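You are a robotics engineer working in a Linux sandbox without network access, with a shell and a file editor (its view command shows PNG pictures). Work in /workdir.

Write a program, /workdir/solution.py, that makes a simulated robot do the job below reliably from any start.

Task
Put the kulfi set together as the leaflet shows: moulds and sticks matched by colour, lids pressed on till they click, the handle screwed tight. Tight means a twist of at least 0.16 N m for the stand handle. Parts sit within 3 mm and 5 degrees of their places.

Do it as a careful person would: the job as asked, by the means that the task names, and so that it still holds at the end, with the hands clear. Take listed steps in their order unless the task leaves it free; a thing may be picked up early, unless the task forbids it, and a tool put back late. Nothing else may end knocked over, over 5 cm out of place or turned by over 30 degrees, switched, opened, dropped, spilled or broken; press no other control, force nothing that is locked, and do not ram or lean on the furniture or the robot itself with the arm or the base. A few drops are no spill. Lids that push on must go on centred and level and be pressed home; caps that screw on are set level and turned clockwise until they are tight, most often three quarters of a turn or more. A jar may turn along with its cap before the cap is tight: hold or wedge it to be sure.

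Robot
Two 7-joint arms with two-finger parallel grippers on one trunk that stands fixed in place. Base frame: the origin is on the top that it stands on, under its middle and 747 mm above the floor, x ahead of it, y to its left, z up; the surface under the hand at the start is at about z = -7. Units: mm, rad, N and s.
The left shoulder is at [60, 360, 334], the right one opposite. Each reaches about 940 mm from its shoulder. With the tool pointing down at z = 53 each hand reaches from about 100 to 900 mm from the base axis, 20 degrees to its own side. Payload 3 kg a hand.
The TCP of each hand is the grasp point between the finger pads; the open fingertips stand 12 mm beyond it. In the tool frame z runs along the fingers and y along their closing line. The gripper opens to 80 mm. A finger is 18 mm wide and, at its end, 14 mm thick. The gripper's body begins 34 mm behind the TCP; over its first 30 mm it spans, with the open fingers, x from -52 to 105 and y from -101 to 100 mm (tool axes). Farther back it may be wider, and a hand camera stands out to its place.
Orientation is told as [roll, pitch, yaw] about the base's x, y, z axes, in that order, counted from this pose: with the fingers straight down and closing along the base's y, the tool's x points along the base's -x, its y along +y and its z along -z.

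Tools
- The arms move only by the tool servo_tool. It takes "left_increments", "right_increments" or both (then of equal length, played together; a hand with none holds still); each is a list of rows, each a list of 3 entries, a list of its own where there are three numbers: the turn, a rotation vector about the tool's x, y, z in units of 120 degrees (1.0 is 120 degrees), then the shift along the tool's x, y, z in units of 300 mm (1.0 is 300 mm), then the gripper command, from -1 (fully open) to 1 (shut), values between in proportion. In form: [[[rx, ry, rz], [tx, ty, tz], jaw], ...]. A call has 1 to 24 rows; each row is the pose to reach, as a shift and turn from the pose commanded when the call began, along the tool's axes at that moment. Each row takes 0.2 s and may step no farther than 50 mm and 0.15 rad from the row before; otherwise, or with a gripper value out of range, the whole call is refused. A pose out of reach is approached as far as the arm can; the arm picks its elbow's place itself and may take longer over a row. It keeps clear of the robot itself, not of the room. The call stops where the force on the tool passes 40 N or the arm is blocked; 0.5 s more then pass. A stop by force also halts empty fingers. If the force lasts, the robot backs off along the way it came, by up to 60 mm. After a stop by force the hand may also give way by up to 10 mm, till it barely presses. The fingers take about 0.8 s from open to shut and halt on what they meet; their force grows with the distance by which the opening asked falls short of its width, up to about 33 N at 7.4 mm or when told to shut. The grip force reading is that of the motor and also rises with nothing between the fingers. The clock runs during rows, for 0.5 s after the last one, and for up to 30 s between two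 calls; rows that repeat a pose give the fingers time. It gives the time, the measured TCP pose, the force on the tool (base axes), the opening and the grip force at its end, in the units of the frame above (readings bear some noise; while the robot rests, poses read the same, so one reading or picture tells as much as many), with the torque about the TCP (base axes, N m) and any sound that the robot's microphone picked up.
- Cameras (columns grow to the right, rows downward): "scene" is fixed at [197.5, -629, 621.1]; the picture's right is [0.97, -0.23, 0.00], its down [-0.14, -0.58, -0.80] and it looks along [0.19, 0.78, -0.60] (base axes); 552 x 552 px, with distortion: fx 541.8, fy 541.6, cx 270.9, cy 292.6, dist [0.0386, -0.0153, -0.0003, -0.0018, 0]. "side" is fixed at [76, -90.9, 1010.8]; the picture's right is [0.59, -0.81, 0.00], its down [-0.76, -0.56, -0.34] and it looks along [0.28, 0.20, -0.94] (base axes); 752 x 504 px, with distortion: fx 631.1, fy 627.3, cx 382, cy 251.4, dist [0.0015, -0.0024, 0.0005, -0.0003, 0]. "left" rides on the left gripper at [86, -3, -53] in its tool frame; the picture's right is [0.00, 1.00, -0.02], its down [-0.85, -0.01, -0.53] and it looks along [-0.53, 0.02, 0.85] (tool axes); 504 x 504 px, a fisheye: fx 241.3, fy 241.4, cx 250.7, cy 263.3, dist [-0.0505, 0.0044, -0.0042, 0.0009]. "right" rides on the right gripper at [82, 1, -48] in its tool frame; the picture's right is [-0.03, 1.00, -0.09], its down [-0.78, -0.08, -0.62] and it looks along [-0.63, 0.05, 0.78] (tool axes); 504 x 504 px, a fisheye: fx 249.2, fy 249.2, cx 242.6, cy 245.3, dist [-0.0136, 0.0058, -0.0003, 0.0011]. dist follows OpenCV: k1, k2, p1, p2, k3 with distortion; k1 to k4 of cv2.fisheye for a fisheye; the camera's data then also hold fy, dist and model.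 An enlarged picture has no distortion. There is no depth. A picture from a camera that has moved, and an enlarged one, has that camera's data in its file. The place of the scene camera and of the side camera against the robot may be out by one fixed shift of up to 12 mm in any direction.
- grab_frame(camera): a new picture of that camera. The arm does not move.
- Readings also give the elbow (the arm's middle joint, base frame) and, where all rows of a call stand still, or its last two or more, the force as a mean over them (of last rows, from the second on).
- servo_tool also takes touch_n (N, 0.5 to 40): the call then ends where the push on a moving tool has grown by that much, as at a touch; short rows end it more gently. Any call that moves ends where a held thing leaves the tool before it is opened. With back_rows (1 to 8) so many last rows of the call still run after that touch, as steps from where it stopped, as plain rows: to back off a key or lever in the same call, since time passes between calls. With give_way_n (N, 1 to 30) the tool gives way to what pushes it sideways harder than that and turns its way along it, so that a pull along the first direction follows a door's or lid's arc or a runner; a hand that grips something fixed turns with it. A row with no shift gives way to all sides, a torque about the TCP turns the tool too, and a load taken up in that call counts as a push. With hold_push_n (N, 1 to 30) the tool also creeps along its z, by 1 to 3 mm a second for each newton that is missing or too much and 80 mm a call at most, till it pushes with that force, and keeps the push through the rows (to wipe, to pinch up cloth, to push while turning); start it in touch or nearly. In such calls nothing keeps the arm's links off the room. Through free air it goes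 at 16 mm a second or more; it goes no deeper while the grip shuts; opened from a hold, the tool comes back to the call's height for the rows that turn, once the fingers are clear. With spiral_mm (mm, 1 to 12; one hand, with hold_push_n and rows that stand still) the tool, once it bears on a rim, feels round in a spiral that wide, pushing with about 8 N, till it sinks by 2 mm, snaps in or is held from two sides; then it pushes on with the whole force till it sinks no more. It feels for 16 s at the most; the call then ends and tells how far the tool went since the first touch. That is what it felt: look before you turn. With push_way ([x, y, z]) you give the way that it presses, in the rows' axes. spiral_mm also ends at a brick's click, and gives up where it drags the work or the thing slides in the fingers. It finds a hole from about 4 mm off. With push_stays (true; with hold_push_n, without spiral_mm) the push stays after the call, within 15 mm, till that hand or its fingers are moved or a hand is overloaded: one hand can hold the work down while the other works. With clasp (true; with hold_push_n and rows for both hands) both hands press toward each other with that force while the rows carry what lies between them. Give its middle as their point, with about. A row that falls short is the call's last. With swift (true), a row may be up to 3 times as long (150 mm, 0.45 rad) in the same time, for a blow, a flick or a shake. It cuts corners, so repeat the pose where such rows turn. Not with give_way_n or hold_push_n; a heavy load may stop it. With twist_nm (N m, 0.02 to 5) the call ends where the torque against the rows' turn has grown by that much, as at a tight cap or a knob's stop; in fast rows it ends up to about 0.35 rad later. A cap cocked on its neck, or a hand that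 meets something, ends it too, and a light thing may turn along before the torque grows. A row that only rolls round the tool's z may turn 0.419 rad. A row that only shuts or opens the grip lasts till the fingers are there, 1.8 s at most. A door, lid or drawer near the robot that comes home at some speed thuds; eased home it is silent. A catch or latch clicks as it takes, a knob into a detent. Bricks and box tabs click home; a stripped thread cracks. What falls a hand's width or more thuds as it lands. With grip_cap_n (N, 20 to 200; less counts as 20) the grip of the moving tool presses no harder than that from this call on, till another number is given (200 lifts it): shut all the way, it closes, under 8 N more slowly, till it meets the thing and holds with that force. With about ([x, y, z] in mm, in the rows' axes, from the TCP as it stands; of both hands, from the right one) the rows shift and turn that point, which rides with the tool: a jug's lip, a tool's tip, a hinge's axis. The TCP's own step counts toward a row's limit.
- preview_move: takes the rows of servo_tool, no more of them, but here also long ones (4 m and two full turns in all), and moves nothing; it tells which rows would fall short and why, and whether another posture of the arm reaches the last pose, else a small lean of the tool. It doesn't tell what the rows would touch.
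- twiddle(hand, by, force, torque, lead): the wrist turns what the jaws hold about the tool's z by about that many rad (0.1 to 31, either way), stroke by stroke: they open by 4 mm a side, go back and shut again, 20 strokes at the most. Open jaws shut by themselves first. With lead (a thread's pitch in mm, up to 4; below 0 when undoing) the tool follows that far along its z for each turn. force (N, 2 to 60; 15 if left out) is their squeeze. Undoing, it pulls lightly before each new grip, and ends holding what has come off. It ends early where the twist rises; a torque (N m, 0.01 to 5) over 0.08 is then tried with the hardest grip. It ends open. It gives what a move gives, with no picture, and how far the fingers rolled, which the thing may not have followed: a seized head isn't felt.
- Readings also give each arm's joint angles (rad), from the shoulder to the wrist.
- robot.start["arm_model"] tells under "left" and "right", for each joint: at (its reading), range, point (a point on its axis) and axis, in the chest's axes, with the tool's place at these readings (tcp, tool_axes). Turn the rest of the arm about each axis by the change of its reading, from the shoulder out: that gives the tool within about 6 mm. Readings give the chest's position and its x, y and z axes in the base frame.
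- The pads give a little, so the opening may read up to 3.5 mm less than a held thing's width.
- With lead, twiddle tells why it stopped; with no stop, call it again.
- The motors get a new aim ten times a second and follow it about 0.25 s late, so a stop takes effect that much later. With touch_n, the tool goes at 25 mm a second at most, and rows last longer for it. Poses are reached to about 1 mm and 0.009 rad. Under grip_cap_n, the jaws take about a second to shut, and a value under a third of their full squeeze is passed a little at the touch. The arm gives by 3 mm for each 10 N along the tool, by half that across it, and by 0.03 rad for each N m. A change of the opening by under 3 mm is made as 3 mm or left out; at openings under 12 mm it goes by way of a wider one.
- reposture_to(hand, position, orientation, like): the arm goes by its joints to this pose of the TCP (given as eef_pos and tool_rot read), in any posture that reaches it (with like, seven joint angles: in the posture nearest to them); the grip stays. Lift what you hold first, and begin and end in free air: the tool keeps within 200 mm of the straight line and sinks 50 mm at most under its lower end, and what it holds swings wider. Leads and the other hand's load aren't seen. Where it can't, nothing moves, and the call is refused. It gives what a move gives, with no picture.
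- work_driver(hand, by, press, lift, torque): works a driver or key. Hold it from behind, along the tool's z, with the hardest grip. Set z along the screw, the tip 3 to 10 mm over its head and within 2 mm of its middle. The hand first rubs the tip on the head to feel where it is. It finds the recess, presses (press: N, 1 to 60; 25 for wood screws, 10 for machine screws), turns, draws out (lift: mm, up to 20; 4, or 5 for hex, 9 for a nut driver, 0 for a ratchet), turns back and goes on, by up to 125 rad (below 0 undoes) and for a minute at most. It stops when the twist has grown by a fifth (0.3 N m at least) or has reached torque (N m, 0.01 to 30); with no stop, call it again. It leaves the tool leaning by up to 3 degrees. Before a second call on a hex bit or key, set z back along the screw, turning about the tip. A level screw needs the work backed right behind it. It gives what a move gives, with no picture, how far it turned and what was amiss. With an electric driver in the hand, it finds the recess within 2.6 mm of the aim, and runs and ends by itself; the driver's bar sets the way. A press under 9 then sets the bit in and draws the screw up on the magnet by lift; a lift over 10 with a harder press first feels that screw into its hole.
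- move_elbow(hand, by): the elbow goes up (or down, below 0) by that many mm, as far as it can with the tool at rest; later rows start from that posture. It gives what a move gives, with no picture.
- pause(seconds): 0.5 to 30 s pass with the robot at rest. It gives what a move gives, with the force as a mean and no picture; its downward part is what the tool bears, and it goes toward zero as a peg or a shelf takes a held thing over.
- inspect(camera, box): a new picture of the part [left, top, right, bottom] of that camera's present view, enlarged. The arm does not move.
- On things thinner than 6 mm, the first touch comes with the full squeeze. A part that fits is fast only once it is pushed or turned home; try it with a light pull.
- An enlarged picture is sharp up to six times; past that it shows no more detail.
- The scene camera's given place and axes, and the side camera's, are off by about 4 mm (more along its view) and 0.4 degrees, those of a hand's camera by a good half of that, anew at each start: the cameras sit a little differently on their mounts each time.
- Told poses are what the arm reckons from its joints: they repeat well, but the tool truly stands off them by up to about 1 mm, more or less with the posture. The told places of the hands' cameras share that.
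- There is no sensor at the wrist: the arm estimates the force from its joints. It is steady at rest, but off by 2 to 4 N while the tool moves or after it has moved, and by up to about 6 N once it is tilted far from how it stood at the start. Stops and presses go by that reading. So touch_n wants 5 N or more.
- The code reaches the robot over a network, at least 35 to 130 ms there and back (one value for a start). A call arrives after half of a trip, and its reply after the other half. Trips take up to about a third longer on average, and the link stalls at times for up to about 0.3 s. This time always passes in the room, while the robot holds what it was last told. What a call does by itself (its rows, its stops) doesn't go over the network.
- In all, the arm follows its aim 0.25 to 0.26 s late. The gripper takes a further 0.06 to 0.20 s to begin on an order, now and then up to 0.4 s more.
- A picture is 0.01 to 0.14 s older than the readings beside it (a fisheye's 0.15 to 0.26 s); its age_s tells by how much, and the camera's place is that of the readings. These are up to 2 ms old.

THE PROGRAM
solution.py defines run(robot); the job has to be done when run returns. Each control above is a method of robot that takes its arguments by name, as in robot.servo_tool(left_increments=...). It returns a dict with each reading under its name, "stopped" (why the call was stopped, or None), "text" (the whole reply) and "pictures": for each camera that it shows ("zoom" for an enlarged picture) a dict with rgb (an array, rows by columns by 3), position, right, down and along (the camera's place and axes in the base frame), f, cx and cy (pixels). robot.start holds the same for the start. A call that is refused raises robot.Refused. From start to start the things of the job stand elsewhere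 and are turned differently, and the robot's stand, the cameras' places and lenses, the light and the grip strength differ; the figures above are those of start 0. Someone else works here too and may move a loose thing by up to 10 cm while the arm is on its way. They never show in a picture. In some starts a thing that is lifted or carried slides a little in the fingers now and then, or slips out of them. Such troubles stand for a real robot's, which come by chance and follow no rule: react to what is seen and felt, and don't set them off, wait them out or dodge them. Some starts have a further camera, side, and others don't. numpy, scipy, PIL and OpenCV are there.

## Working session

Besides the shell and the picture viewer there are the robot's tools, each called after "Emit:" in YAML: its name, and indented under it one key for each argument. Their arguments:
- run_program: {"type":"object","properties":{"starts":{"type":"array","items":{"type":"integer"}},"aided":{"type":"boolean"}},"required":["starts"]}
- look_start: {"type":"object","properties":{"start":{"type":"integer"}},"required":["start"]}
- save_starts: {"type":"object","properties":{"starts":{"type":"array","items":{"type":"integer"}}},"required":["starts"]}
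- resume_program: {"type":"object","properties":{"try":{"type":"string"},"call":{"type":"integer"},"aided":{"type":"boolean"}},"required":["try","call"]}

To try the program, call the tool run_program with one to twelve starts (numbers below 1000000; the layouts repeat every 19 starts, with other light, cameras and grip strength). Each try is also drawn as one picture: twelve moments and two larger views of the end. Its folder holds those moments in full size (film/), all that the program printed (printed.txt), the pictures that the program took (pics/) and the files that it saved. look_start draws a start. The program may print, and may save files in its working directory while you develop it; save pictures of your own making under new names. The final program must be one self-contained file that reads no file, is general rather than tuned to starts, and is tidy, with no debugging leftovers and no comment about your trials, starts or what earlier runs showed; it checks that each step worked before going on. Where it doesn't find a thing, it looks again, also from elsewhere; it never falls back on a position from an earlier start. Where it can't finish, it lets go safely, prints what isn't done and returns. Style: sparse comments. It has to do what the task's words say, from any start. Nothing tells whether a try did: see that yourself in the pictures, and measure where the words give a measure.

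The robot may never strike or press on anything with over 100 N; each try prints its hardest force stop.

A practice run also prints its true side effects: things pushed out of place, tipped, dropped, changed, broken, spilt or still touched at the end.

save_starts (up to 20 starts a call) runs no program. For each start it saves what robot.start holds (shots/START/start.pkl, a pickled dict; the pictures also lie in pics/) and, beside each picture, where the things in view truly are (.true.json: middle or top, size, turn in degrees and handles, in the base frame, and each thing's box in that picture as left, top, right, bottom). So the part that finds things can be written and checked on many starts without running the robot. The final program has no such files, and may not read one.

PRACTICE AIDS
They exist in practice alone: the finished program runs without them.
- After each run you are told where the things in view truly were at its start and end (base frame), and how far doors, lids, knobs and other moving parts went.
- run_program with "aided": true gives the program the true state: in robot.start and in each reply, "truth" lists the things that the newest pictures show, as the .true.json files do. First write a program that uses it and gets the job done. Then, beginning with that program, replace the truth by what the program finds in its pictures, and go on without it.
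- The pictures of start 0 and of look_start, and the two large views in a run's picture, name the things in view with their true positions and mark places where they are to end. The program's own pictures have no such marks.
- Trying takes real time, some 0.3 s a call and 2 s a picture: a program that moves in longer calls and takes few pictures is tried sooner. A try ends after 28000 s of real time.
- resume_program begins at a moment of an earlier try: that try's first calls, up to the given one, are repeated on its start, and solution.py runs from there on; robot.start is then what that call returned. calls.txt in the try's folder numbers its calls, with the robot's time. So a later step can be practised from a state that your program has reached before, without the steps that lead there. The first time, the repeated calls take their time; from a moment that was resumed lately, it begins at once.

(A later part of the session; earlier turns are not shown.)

View /workdir/my/sceneA.png

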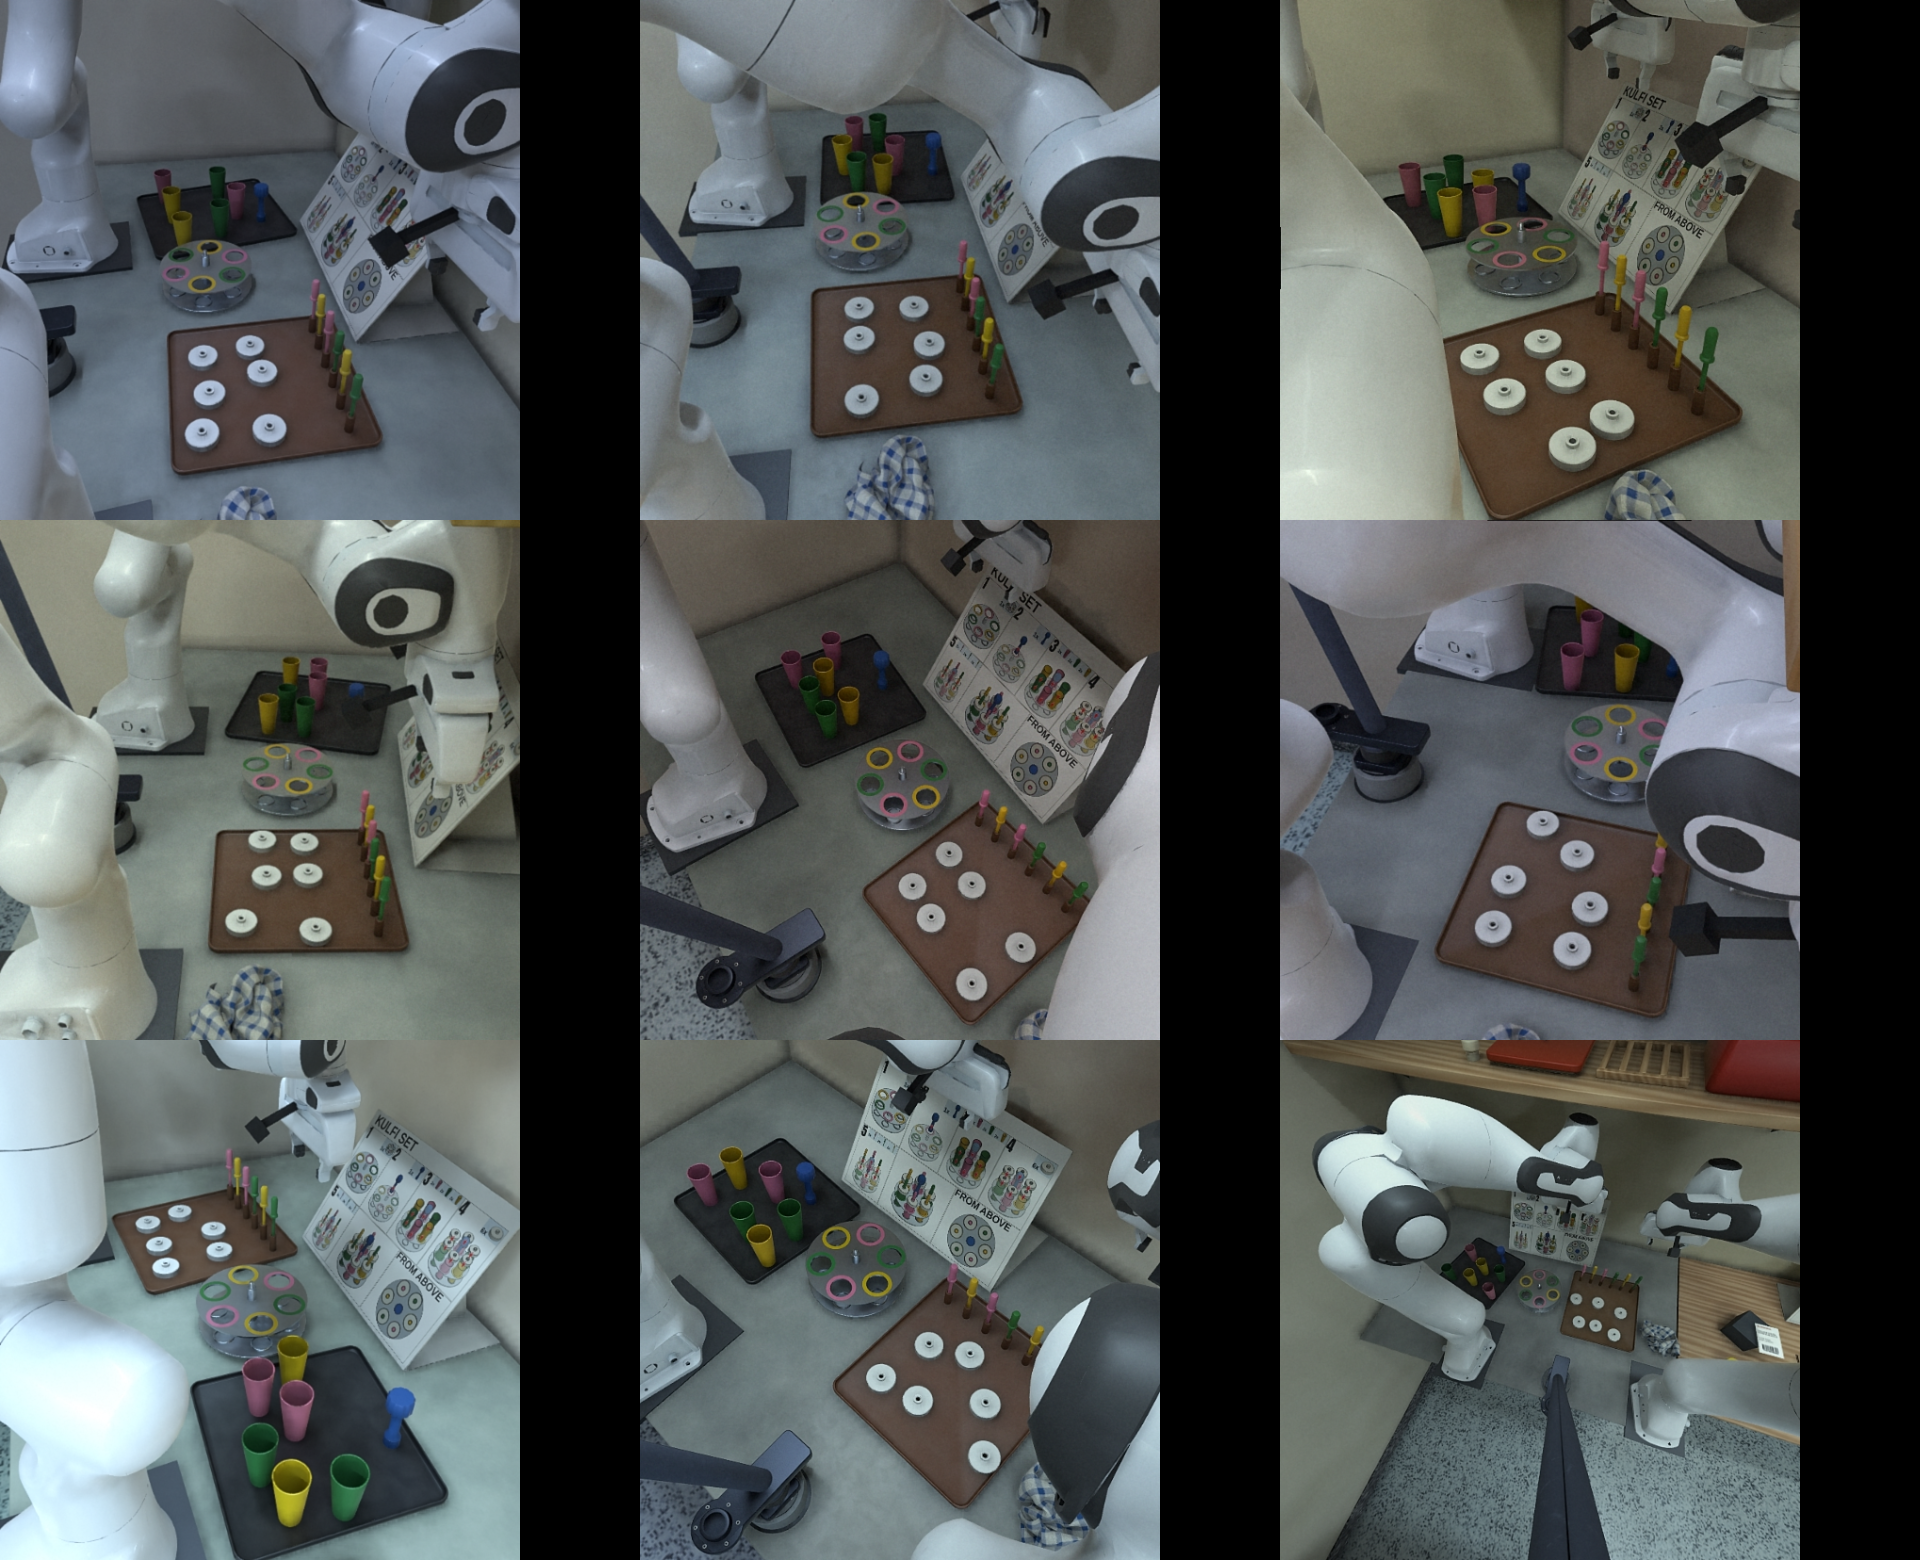

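View /workdir/my/sideA.png

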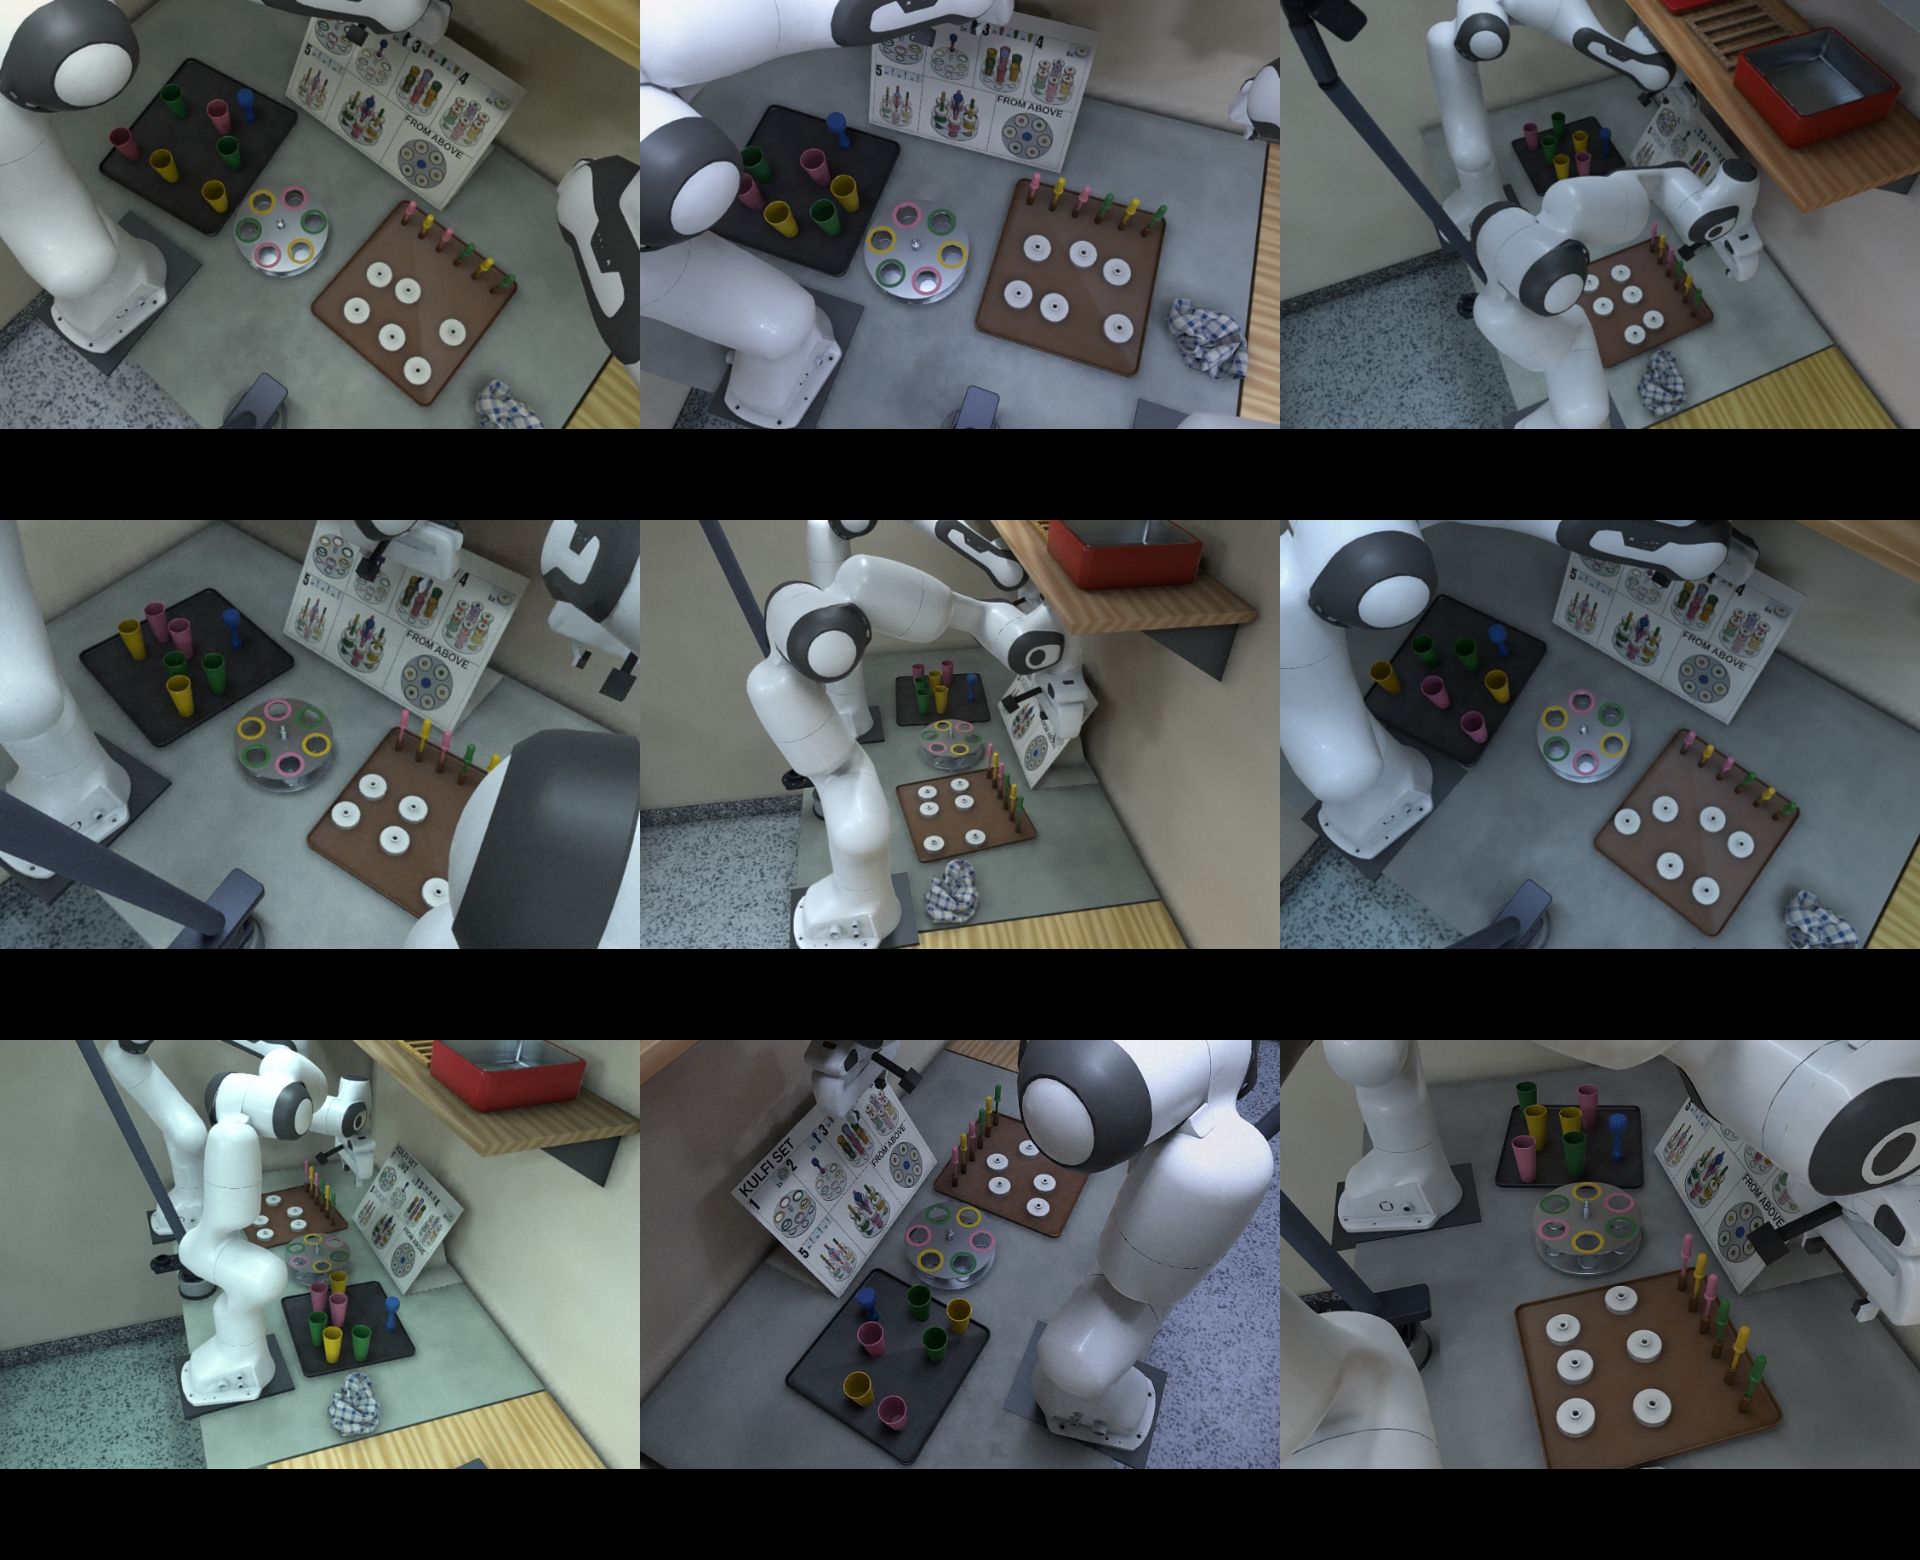

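View /workdir/my/sceneB.png

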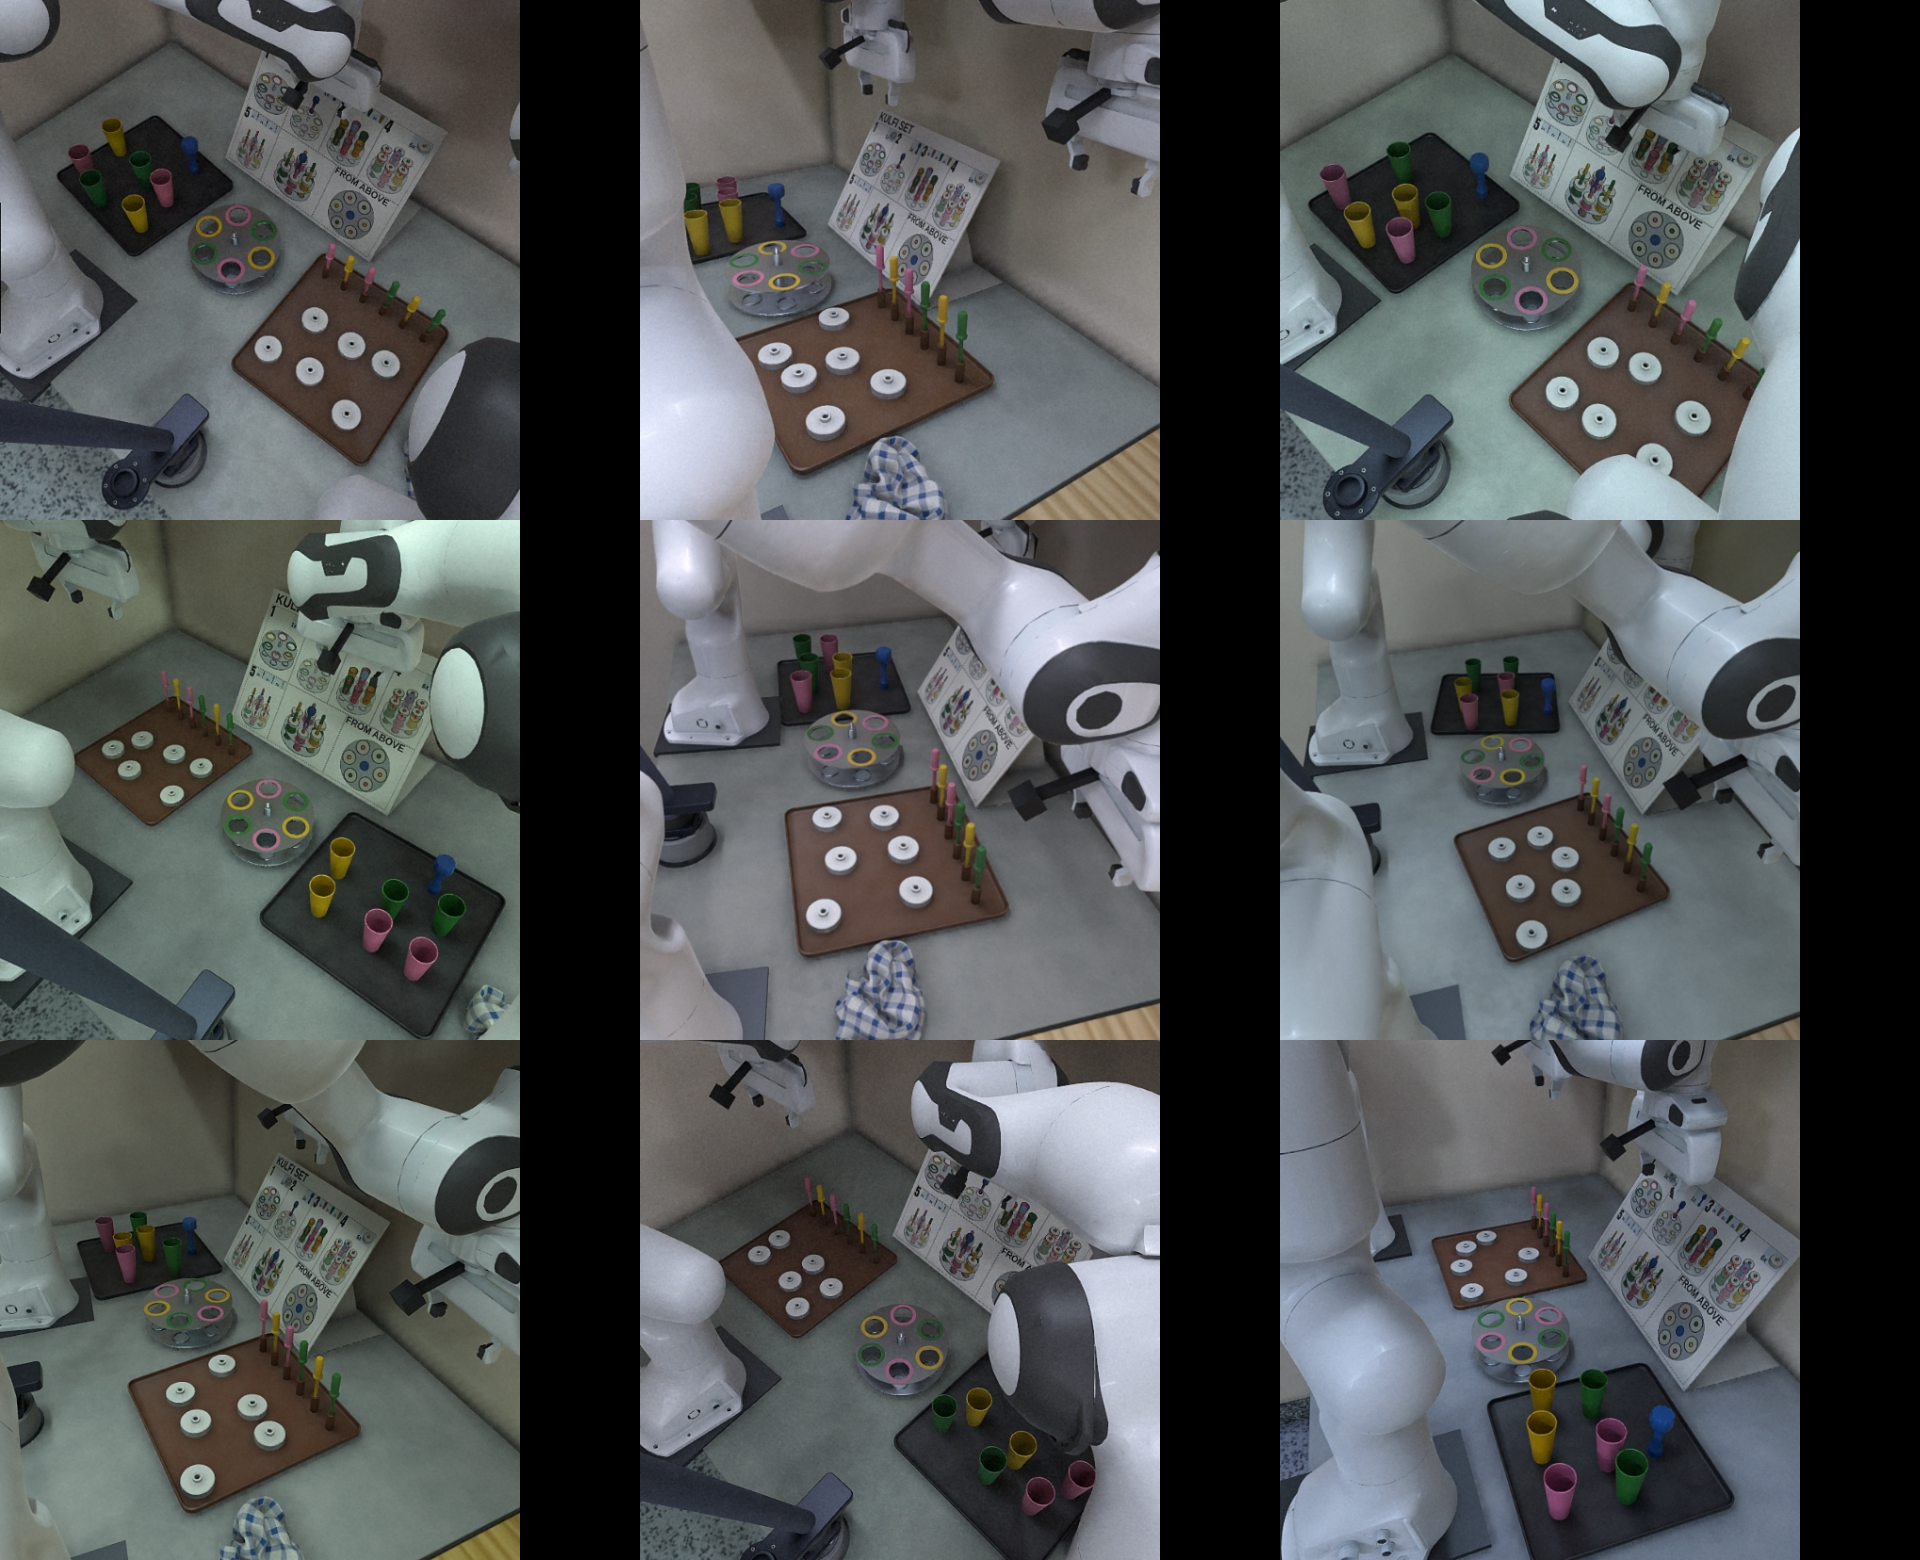

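```bash
cd /workdir && python3 -c "
import json,glob,pickle
import numpy as np
for i in range(19):
    T={}
    for f in glob.glob(f'shots/{i}/pics/*.true.json'):
        for t in json.load(open(f))['things']:
            T[(t['name'],tuple(t.get('centre',t.get('top'))))]=t
    s=pickle.load(open(f'shots/{i}/start.pkl','rb'))
    print(i,'L',s['left_eef_pos'],s['left_tool_rot'],'R',s['right_eef_pos'],s['right_tool_rot'], s['chest position'])
    names={}
    for (n,c),t in T.items(): names.setdefault(n.split()[-1] if n.split()[-1] in('mould','stick') else n,[]).append(t)
    o=''
    for n,ts in names.items():
        C=np.array([t['centre'] for t in ts]).astype(int)
        if len(ts)==1: o+=f' | {n} {C[0].tolist()} {[int(v) for v in ts[0][\"size\"]]}'
        else: o+=f' | {n}x{len(ts)} x{C[:,0].min()}..{C[:,0].max()} y{C[:,1].min()}..{C[:,1].max()} {[int(v) for v in ts[0][\"size\"]]}'
        if n=='kulfi stand': o+=f' yaw{ts[0][\"yaw\"]} z{ts[0][\"foot_top_z\"]}'
        if n=='mould':
            D=np.linalg.norm(C[:,None,:2]-C[None,:,:2],axis=2)+np.eye(len(C))*999; o+=f' mind{D.min():.0f}'
    print('  ',o)
"
```

```text
0 L [643.0, 194.0, 261.0] [0.0, 0.0, 0.0] R [513.0, -274.1, 288.3] [0.0, 0.0, 0.002] [-0.1, -0.1, 334.1]
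    | kulfi stand [300, 173, 35] [178, 178, 84] yaw-106.0 z[-7.0, 77.0] | mouldx6 x252..412 y309..530 [43, 43, 82] mind87 | stickx6 x445..459 y-219..-8 [15, 15, 114] | stand handle [465, 389, 43] [33, 33, 92] | mould lidx2 x260..347 y-88..-33 [48, 47, 17]
1 L [559.3, 222.4, 351.1] [0.0, 0.0, 0.0] R [552.3, -327.3, 284.4] [0.0, 0.002, 0.0] [0.2, -0.1, 334.0]
    | kulfi stand [282, 199, 41] [195, 195, 92] yaw96.0 z[-5.0, 87.0] | mouldx6 x253..375 y364..555 [47, 47, 90] mind59 | stickx6 x459..466 y-208..24 [17, 17, 125] | stand handle [465, 431, 50] [36, 36, 100] | mould lidx2 x268..383 y-102..-6 [53, 52, 19]
2 L [599.9, 232.4, 312.7] [0.0, 0.0, 0.0] R [466.5, -237.9, 298.0] [0.001, 0.0, 0.0] [0.0, 0.1, 334.2]
    | kulfi stand [389, 212, 46] [197, 197, 93] yaw-69.0 z[-1.0, 92.0] | mouldx6 x277..406 y376..579 [47, 47, 91] mind67 | stickx6 x445..450 y-212..24 [17, 17, 126] | stand handle [485, 441, 54] [36, 36, 102] | mould lidx2 x235..326 y-91..-7 [54, 52, 19]
3 L [586.5, 90.8, 240.0] [0.0, 0.0, 0.0] R [467.5, -283.2, 333.2] [0.0, -0.001, 0.0] [-0.1, -0.0, 334.0]
    | kulfi stand [322, 139, 33] [173, 173, 82] yaw-73.0 z[-8.0, 74.0] | mouldx6 x290..408 y334..528 [41, 41, 80] mind63 | stickx6 x442..444 y-234..-28 [15, 15, 111] | stand handle [477, 383, 41] [32, 32, 90] | mould lidx2 x274..346 y-111..-25 [47, 46, 17]
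4 L [599.4, 279.9, 308.4] [0.0, 0.0, 0.0] R [480.4, -222.8, 339.6] [0.0, 0.0, 0.0] [-0.1, 0.1, 334.0]
    | kulfi stand [344, 177, 33] [180, 180, 85] yaw-79.0 z[-9.0, 76.0] | mouldx6 x296..403 y380..546 [43, 43, 83] mind56 | stickx6 x423..444 y-180..34 [16, 16, 116] | stand handle [461, 432, 41] [33, 33, 93] | mould lidx2 x246..334 y-58..-3 [49, 48, 18]
5 L [637.9, 116.9, 248.4] [0.0, 0.0, -0.002] R [564.6, -408.4, 329.1] [0.0, 0.0, -0.002] [0.1, -0.0, 333.9]
    | kulfi stand [344, 122, 41] [175, 175, 83] yaw-79.0 z[-1.0, 82.0] | mouldx6 x200..333 y287..494 [42, 42, 81] mind82 | stickx6 x436..439 y-255..-46 [15, 15, 112] | stand handle [394, 371, 49] [32, 32, 91] | mould lidx2 x263..361 y-163..-40 [48, 46, 17]
6 L [435.6, 398.1, 325.5] [0.0, 0.0, -0.002] R [483.9, 30.9, 260.8] [0.0, 0.0, 0.0] [-0.0, -0.1, 334.1]
    | kulfi stand [358, -22, 37] [196, 196, 93] yaw-97.0 z[-9.0, 83.0] | mouldx6 x258..362 y-410..-193 [47, 47, 91] mind66 | stickx6 x460..477 y168..402 [17, 17, 126] | stand handle [455, -342, 45] [36, 36, 101] | mould lidx2 x249..377 y276..353 [53, 52, 19]
7 L [558.4, 143.0, 324.9] [0.0, 0.0, 0.0] R [578.5, -262.3, 268.8] [0.0, 0.0, 0.0] [-0.1, -0.2, 334.0]
    | kulfi stand [386, 187, 43] [192, 192, 91] yaw-101.0 z[-3.0, 88.0] | mouldx6 x293..418 y344..551 [46, 46, 89] mind70 | stickx6 x447..456 y-213..15 [17, 17, 123] | stand handle [460, 393, 51] [35, 35, 99] | mould lidx2 x252..390 y-86..4 [52, 51, 19]
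8 L [505.4, 98.2, 326.7] [0.0, 0.0, 0.0] R [507.0, -241.0, 277.4] [-0.002, -0.002, 0.0] [0.1, 0.0, 334.0]
    | kulfi stand [338, 164, 43] [191, 191, 90] yaw-103.0 z[-2.0, 88.0] | mouldx6 x264..430 y351..569 [46, 46, 88] mind72 | stickx6 x456..460 y-227..0 [17, 17, 122] | stand handle [456, 379, 51] [35, 35, 98] | mould lidx2 x250..360 y-95..-32 [52, 50, 19]
9 L [599.8, 166.2, 267.6] [0.0, -0.002, 0.0] R [557.6, -276.1, 345.7] [0.0, 0.0, 0.0] [0.0, -0.1, 334.1]
    | kulfi stand [363, 182, 43] [188, 188, 89] yaw-85.0 z[-1.0, 88.0] | mouldx6 x272..400 y383..576 [45, 45, 87] mind69 | stickx6 x442..452 y-217..7 [16, 16, 120] | stand handle [471, 406, 51] [35, 35, 97] | mould lidx2 x243..350 y-121..-5 [51, 50, 18]
10 L [540.6, 201.5, 351.1] [0.0, -0.002, 0.002] R [586.1, -289.4, 350.0] [-0.002, 0.001, 0.0] [-0.1, -0.0, 334.0]
    | kulfi stand [319, 206, 42] [198, 198, 94] yaw-100.0 z[-5.0, 89.0] | mouldx6 x218..326 y426..594 [47, 47, 92] mind68 | stickx6 x459..468 y-186..50 [17, 17, 127] | stand handle [411, 473, 50] [37, 37, 102] | mould lidx2 x239..329 y-63..2 [54, 52, 19]
11 L [547.1, 14.9, 256.2] [0.0, 0.0, 0.0] R [390.9, -340.7, 337.4] [0.001, 0.002, -0.003] [0.0, 0.0, 334.0]
    | kulfi stand [353, 92, 41] [192, 192, 91] yaw-71.0 z[-4.0, 86.0] | mouldx6 x226..378 y292..487 [46, 46, 88] mind64 | stickx6 x428..438 y-308..-79 [17, 17, 123] | stand handle [458, 304, 49] [35, 35, 99] | mould lidx2 x234..356 y-162..-90 [52, 51, 19]
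12 L [411.8, 502.5, 334.1] [0.0, 0.0, 0.0] R [555.3, 75.6, 283.3] [0.0, 0.0, -0.002] [-0.0, 0.1, 334.0]
    | kulfi stand [386, 130, 34] [171, 171, 81] yaw-89.0 z[-7.0, 74.0] | mouldx6 x276..371 y-218..-29 [41, 41, 79] mind62 | stickx6 x512..546 y304..506 [15, 15, 110] | stand handle [432, -182, 42] [32, 32, 88] | mould lidx2 x377..439 y401..519 [47, 45, 17]
13 L [613.8, 279.8, 315.3] [0.0, -0.002, 0.0] R [552.7, -325.8, 281.0] [0.0, -0.001, 0.0] [-0.0, -0.0, 334.0]
    | kulfi stand [313, 197, 39] [196, 196, 93] yaw-79.0 z[-7.0, 86.0] | mouldx6 x214..312 y389..572 [47, 47, 90] mind67 | stickx6 x454..477 y-192..41 [17, 17, 126] | stand handle [411, 466, 48] [36, 36, 101] | mould lidx2 x252..379 y-76..16 [53, 52, 19]
14 L [631.7, 227.9, 245.5] [0.0, 0.002, 0.002] R [509.0, -286.5, 266.4] [0.0, 0.0, 0.002] [-0.1, 0.1, 333.9]
    | kulfi stand [305, 163, 38] [172, 172, 81] yaw-81.0 z[-3.0, 78.0] | mouldx6 x264..396 y347..520 [41, 41, 80] mind75 | stickx6 x430..467 y-173..28 [15, 15, 110] | stand handle [455, 367, 46] [32, 32, 89] | mould lidx2 x263..366 y-86..-38 [47, 46, 17]
15 L [635.2, 234.3, 327.5] [0.0, 0.0, 0.0] R [605.4, -283.7, 265.9] [-0.002, 0.0, 0.002] [0.1, 0.1, 334.0]
    | kulfi stand [353, 187, 43] [188, 188, 89] yaw-178.0 z[-1.0, 88.0] | mouldx6 x223..365 y392..569 [45, 45, 87] mind63 | stickx6 x469..504 y-181..41 [16, 16, 121] | stand handle [429, 478, 51] [35, 35, 97] | mould lidx2 x286..397 y-100..-28 [51, 50, 18]
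16 L [430.8, 492.4, 348.5] [0.002, -0.003, 0.0] R [527.4, 95.4, 324.8] [0.0, 0.0, 0.0] [-0.0, 0.2, 333.9]
    | kulfi stand [349, 120, 39] [183, 183, 86] yaw-83.0 z[-4.0, 83.0] | mouldx6 x260..332 y-270..-35 [44, 44, 84] mind58 | stickx6 x499..510 y325..543 [16, 16, 117] | stand handle [408, -186, 47] [34, 34, 94] | mould lidx2 x336..397 y424..535 [50, 48, 18]
17 L [484.0, 243.8, 344.9] [0.0, 0.0, -0.002] R [545.6, -126.9, 298.3] [0.0, 0.0, 0.0] [0.1, 0.1, 334.0]
    | kulfi stand [304, -117, 34] [176, 176, 83] yaw75.0 z[-8.0, 76.0] | mouldx6 x257..364 y-448..-273 [42, 42, 81] mind54 | stickx6 x461..463 y61..271 [15, 15, 113] | stand handle [425, -399, 42] [33, 33, 91] | mould lidx2 x280..409 y157..234 [48, 47, 17]
18 L [658.1, 123.6, 346.9] [0.0, 0.0, 0.0] R [534.8, -333.0, 305.0] [0.0, 0.0, 0.0] [-0.1, 0.1, 334.0]
    | kulfi stand [340, 130, 44] [194, 194, 92] yaw-99.0 z[-2.0, 90.0] | mouldx6 x269..377 y319..476 [46, 46, 90] mind60 | stickx6 x486..491 y-268..-34 [17, 17, 125] | stand handle [468, 346, 52] [36, 36, 100] | mould lidx2 x274..401 y-164..-73 [53, 51, 19]
```

```bash
mkdir -p /workdir/dev && cd /workdir && cat > dev/lib0.py <<'EOF'
import numpy as np, cv2, pickle, time
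from scipy.spatial.transform import Rotation as Rot
R0 = np.diag([-1.0, 1.0, -1.0])
def rot(yaw=0.0, pitch=0.0, roll=0.0):
    return Rot.from_euler('xyz', [roll, pitch, yaw]).as_matrix() @ R0
def jaw(w): return float(np.clip(1 - w / 40.0, -1, 1))
class Arm:
    def __init__(s, robot, side):
        s.robot, s.side = robot, side
        s.take(robot.start); s.p, s.R = s.mp.copy(), s.mR.copy()
        s.w = 80.0 if robot.start[side+'_gripper_force'] < 5 and s.width>78 else (0.0 if robot.start[side+'_gripper_force'] > 10 else s.width)
    def take(s, r):
        s.r = r
        s.mp = np.array(r[s.side + '_eef_pos'], float)
        s.mR = Rot.from_euler('xyz', r[s.side + '_tool_rot']).as_matrix() @ R0
        s.F = np.array(r[s.side + '_contact_force'], float)
        s.width = r[s.side + '_width']
    def rows(s, poses):
        return [[list(map(float,Rot.from_matrix(s.R.T @ R).as_rotvec() / np.radians(120))), list(map(float,s.R.T @ (p - s.p) / 300)), jaw(w)] for p, R, w in poses]
    def send(s, poses, **kw):
        r = s.robot.servo_tool(**{s.side + '_increments': s.rows(poses)}, **kw)
        s.take(r); s.p, s.R, s.w = poses[-1]
        if r['stopped'] or 'hold_push_n' in kw or 'give_way_n' in kw:
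            s.p, s.R = s.mp.copy(), s.mR.copy()
        return r
    def go(s, p=None, R=None, w=None, step=45, rest=0, **kw):
        p = s.p if p is None else np.array(p, float); R = s.R if R is None else R; w = s.w if w is None else w
        rv = Rot.from_matrix(s.R.T @ R).as_rotvec()
        n = max(1, int(np.ceil(max(np.linalg.norm(p - s.p) / step, np.linalg.norm(rv) / 0.14))))
        poses = [(s.p + (p - s.p) * k / n, s.R @ Rot.from_rotvec(rv * k / n).as_matrix(), w) for k in range(1, n + 1)]
        poses += [poses[-1]] * rest
        for i in range(0, len(poses), 14 if np.linalg.norm(rv)>1.9 else 24):
            r = s.send(poses[i:i + (14 if np.linalg.norm(rv)>1.9 else 24)], **kw)
            if r['stopped']: break
        return r
def short(r, side):
    keep=[l for l in r['text'].split('\n') if not any(k in l for k in ('chest','elbow','joint angles', ('right_' if side=='left' else 'left_')))]
    return ' | '.join(keep)
EOF
cat dev/lib0.py > solution.py; cat >> solution.py <<'EOF'
def project(pic, P):
    d = np.asarray(P, float) - pic['position']
    x, y, z = d @ pic['right'], d @ pic['down'], d @ pic['along']
    r = np.hypot(x, y); th = np.arctan2(r, z); k = pic['dist']
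    td = th * (1 + k[0]*th**2 + k[1]*th**4 + k[2]*th**6 + k[3]*th**8)
    return np.array([pic['cx'] + pic['f']*td*x/r, pic['cy'] + pic['fy']*td*y/r])
def zoom(robot, side, pic, P, half):
    u, v = project(pic, P)
    t=time.time()
    r = robot.inspect(camera=side, box=[int(max(0,u-half)), int(max(0,v-half)), int(u+half), int(v+half)])
    z = r['pictures']['zoom']
    print('zoom', u, v, half, {k: (v if k != 'rgb' else v.shape) for k, v in z.items()}, r['text'], time.time()-t)
def run(robot):
    print(robot.start['truth'])
    L, R = Arm(robot, 'left'), Arm(robot, 'right')
    t=time.time()
    r = L.go([400, 190, 300]); print(r['text'], list(r), list(r['pictures']), time.time()-t)
    t=time.time()
    r = robot.grab_frame(camera='left'); print(r['text'], list(r), time.time()-t)
    pic = r['pictures']['left']
    zoom(robot,'left',pic,[620,190,110],150)
    zoom(robot,'left',pic,[630,290,150],80)
    zoom(robot,'left',pic,[630,90,150],80)
    zoom(robot,'left',pic,[580,280,50],70)
    L.go([250, 173, 130])
    pic = robot.grab_frame(camera='left')['pictures']['left']
    zoom(robot,'left',pic,[300,173,40],130)
    zoom(robot,'left',pic,[300,173,65],42)
    L.go([330, 389, 130])
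    pic = robot.grab_frame(camera='left')['pictures']['left']
    zoom(robot,'left',pic,[465,389,43],60)
    R.go([330, -110, 250]); R.go([330, -110, 70])
    pic = robot.grab_frame(camera='right')['pictures']['right']
    zoom(robot,'right',pic,[347,-88,5],60)
    zoom(robot,'right',pic,[452,-110,53],80)
EOF
```

```text
(no output)
```

Emit:
run_program:
  starts: [0]
  aided: true

```text
start 0: the program ran to its end; ended at 9 s after 18 calls; force stops 0; side effects: none; picture: runs/002_start0/film.png
truly, at the start (base frame, mm): kulfi stand middle [300.0, 173.0, 35.0], turned -106.0 degrees; yellow kulfi mould middle [272.0, 309.0, 38.0], turned -29.0 degrees; yellow kulfi stick middle [455.0, -49.0, 53.0], turned -94.0 degrees; green kulfi mould middle [385.0, 516.0, 38.0], turned 75.0 degrees; green kulfi stick middle [451.0, -135.0, 53.0], turned -94.0 degrees; pink kulfi mould middle [252.0, 530.0, 38.0], turned -145.0 degrees; pink kulfi stick middle [459.0, -8.0, 53.0], turned -94.0 degrees; yellow kulfi mould middle [263.0, 432.0, 38.0], turned -12.0 degrees; yellow kulfi stick middle [448.0, -175.0, 53.0], turned -94.0 degrees; green kulfi mould middle [361.0, 348.0, 38.0], turned -81.0 degrees; green kulfi stick middle [445.0, -219.0, 53.0], turned -94.0 degrees; pink kulfi mould middle [412.0, 418.0, 38.0], turned 82.0 degrees; pink kulfi stick middle [454.0, -91.0, 53.0], turned -94.0 degrees; stand handle middle [465.0, 389.0, 43.0], turned 29.0 degrees; mould lid middle [347.0, -88.0, 5.0], turned -54.0 degrees; mould lid middle [260.0, -33.0, 5.0], turned -8.0 degrees
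truly, at the end (base frame, mm): kulfi stand middle [300.0, 173.0, 35.0], turned -106.0 degrees; yellow kulfi mould middle [272.0, 309.0, 38.0], turned -29.0 degrees; yellow kulfi stick middle [455.0, -49.0, 53.0], turned -94.0 degrees; green kulfi mould middle [385.0, 516.0, 38.0], turned 75.0 degrees; green kulfi stick middle [451.0, -135.0, 53.0], turned -94.0 degrees; pink kulfi mould middle [252.0, 530.0, 38.0], turned -145.0 degrees; pink kulfi stick middle [459.0, -8.0, 53.0], turned -94.0 degrees; yellow kulfi mould middle [263.0, 432.0, 38.0], turned -12.0 degrees; yellow kulfi stick middle [448.0, -175.0, 53.0], turned -94.0 degrees; green kulfi mould middle [361.0, 348.0, 38.0], turned -81.0 degrees; green kulfi stick middle [445.0, -219.0, 53.0], turned -94.0 degrees; pink kulfi mould middle [412.0, 418.0, 38.0], turned 82.0 degrees; pink kulfi stick middle [454.0, -91.0, 53.0], turned -94.0 degrees; stand handle middle [465.0, 389.0, 43.0], turned 29.0 degrees; mould lid middle [347.0, -88.0, 5.0], turned -54.0 degrees; mould lid middle [260.0, -33.0, 5.0], turned -8.0 degrees
'position': array([314.6, 186.1, 353.1]), 'right': array([-0.0036,  0.9999,  0.0174]), 'down': array([ 0.8453, -0.0062,  0.5343]), 'along': array([ 0.5343,  0.0167, -0.8452]), 'f': 433.7, 'cx': 453.4, 'cy': -37.5, 'age_s': 0.24, 'rgb': (504, 504, 3)} 1.80 times; it has an f, cx and cy of its own 0.36176300048828125
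zoom 302.2229777393334 299.26910094058513 70 {'position': array([314.6, 186.1, 353.2]), 'right': array([-0.0036,  0.9999,  0.0174]), 'down': array([ 0.8455, -0.0063,  0.534 ]), 'along': array([ 0.534 ,  0.0167, -0.8454]), 'f': 723.2, 'cx': 60.5, 'cy': 116.3, 'age_s': 0.234, 'rgb': (504, 504, 3)} 3.00 times; it has an f, cx and cy of its own 0.3757898807525635
zoom 252.08580524137056 309.56338100913035 130 {'position': array([165.2, 168.8, 183.3]), 'right': array([-0.0037,  0.9999,  0.0179]), 'down': array([ 0.8458, -0.0064,  0.5335]), 'along': array([ 0.5336,  0.0171, -0.8456]), 'f': 304.4, 'cx': 248.3, 'cy': 144.7, 'age_s': 0.232, 'rgb': (504, 504, 3)} 1.26 times; it has an f, cx and cy of its own 0.42572641372680664
zoom 252.84243917723762 332.4360847210157 42 {'position': array([165.2, 169. , 183.3]), 'right': array([-0.0036,  0.9999,  0.0179]), 'down': array([ 0.8459, -0.0064,  0.5333]), 'along': array([ 0.5334,  0.0171, -0.8458]), 'f': 1273.2, 'cx': 244.2, 'cy': -141.5, 'age_s': 0.236, 'rgb': (504, 504, 3)} 5.28 times; it has an f, cx and cy of its own 0.3847053050994873
zoom 381.3262839857084 378.729701539971 60 {'position': array([176.9, 195. , 184. ]), 'right': array([-0.0033,  0.9998,  0.0222]), 'down': array([ 0.8479, -0.009 ,  0.53  ]), 'along': array([ 0.5301,  0.0206, -0.8477]), 'f': 264.5, 'cx': -63.5, 'cy': -63.5, 'age_s': 0.239, 'rgb': (504, 504, 3)} 1.10 times; it has an f, cx and cy of its own 0.3752415180206299
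zoom 264.55370234270987 254.95283021579692 60 {'position': array([ 246.5, -108.6,  118.6]), 'right': array([0.0317, 0.9955, 0.0895]), 'down': array([ 0.7786, -0.0807,  0.6222]), 'along': array([ 0.6267,  0.0499, -0.7777]), 'f': 984.8, 'cx': 158.8, 'cy': 213.7, 'age_s': 0.181, 'rgb': (504, 504, 3)} 3.95 times; it has an f, cx and cy of its own 0.40097808837890625
zoom 241.57027468571903 390.7807911630182 80 {'position': array([ 246.6, -108.6,  118.6]), 'right': array([0.0318, 0.9955, 0.0898]), 'down': array([ 0.7786, -0.081 ,  0.6223]), 'along': array([ 0.6268,  0.0501, -0.7776]), 'f': 460.5, 'cx': 256.8, 'cy': -122.6, 'age_s': 0.175, 'rgb': (504, 504, 3)} 1.85 times; it has an f, cx and cy of its own 0.3964719772338867
```

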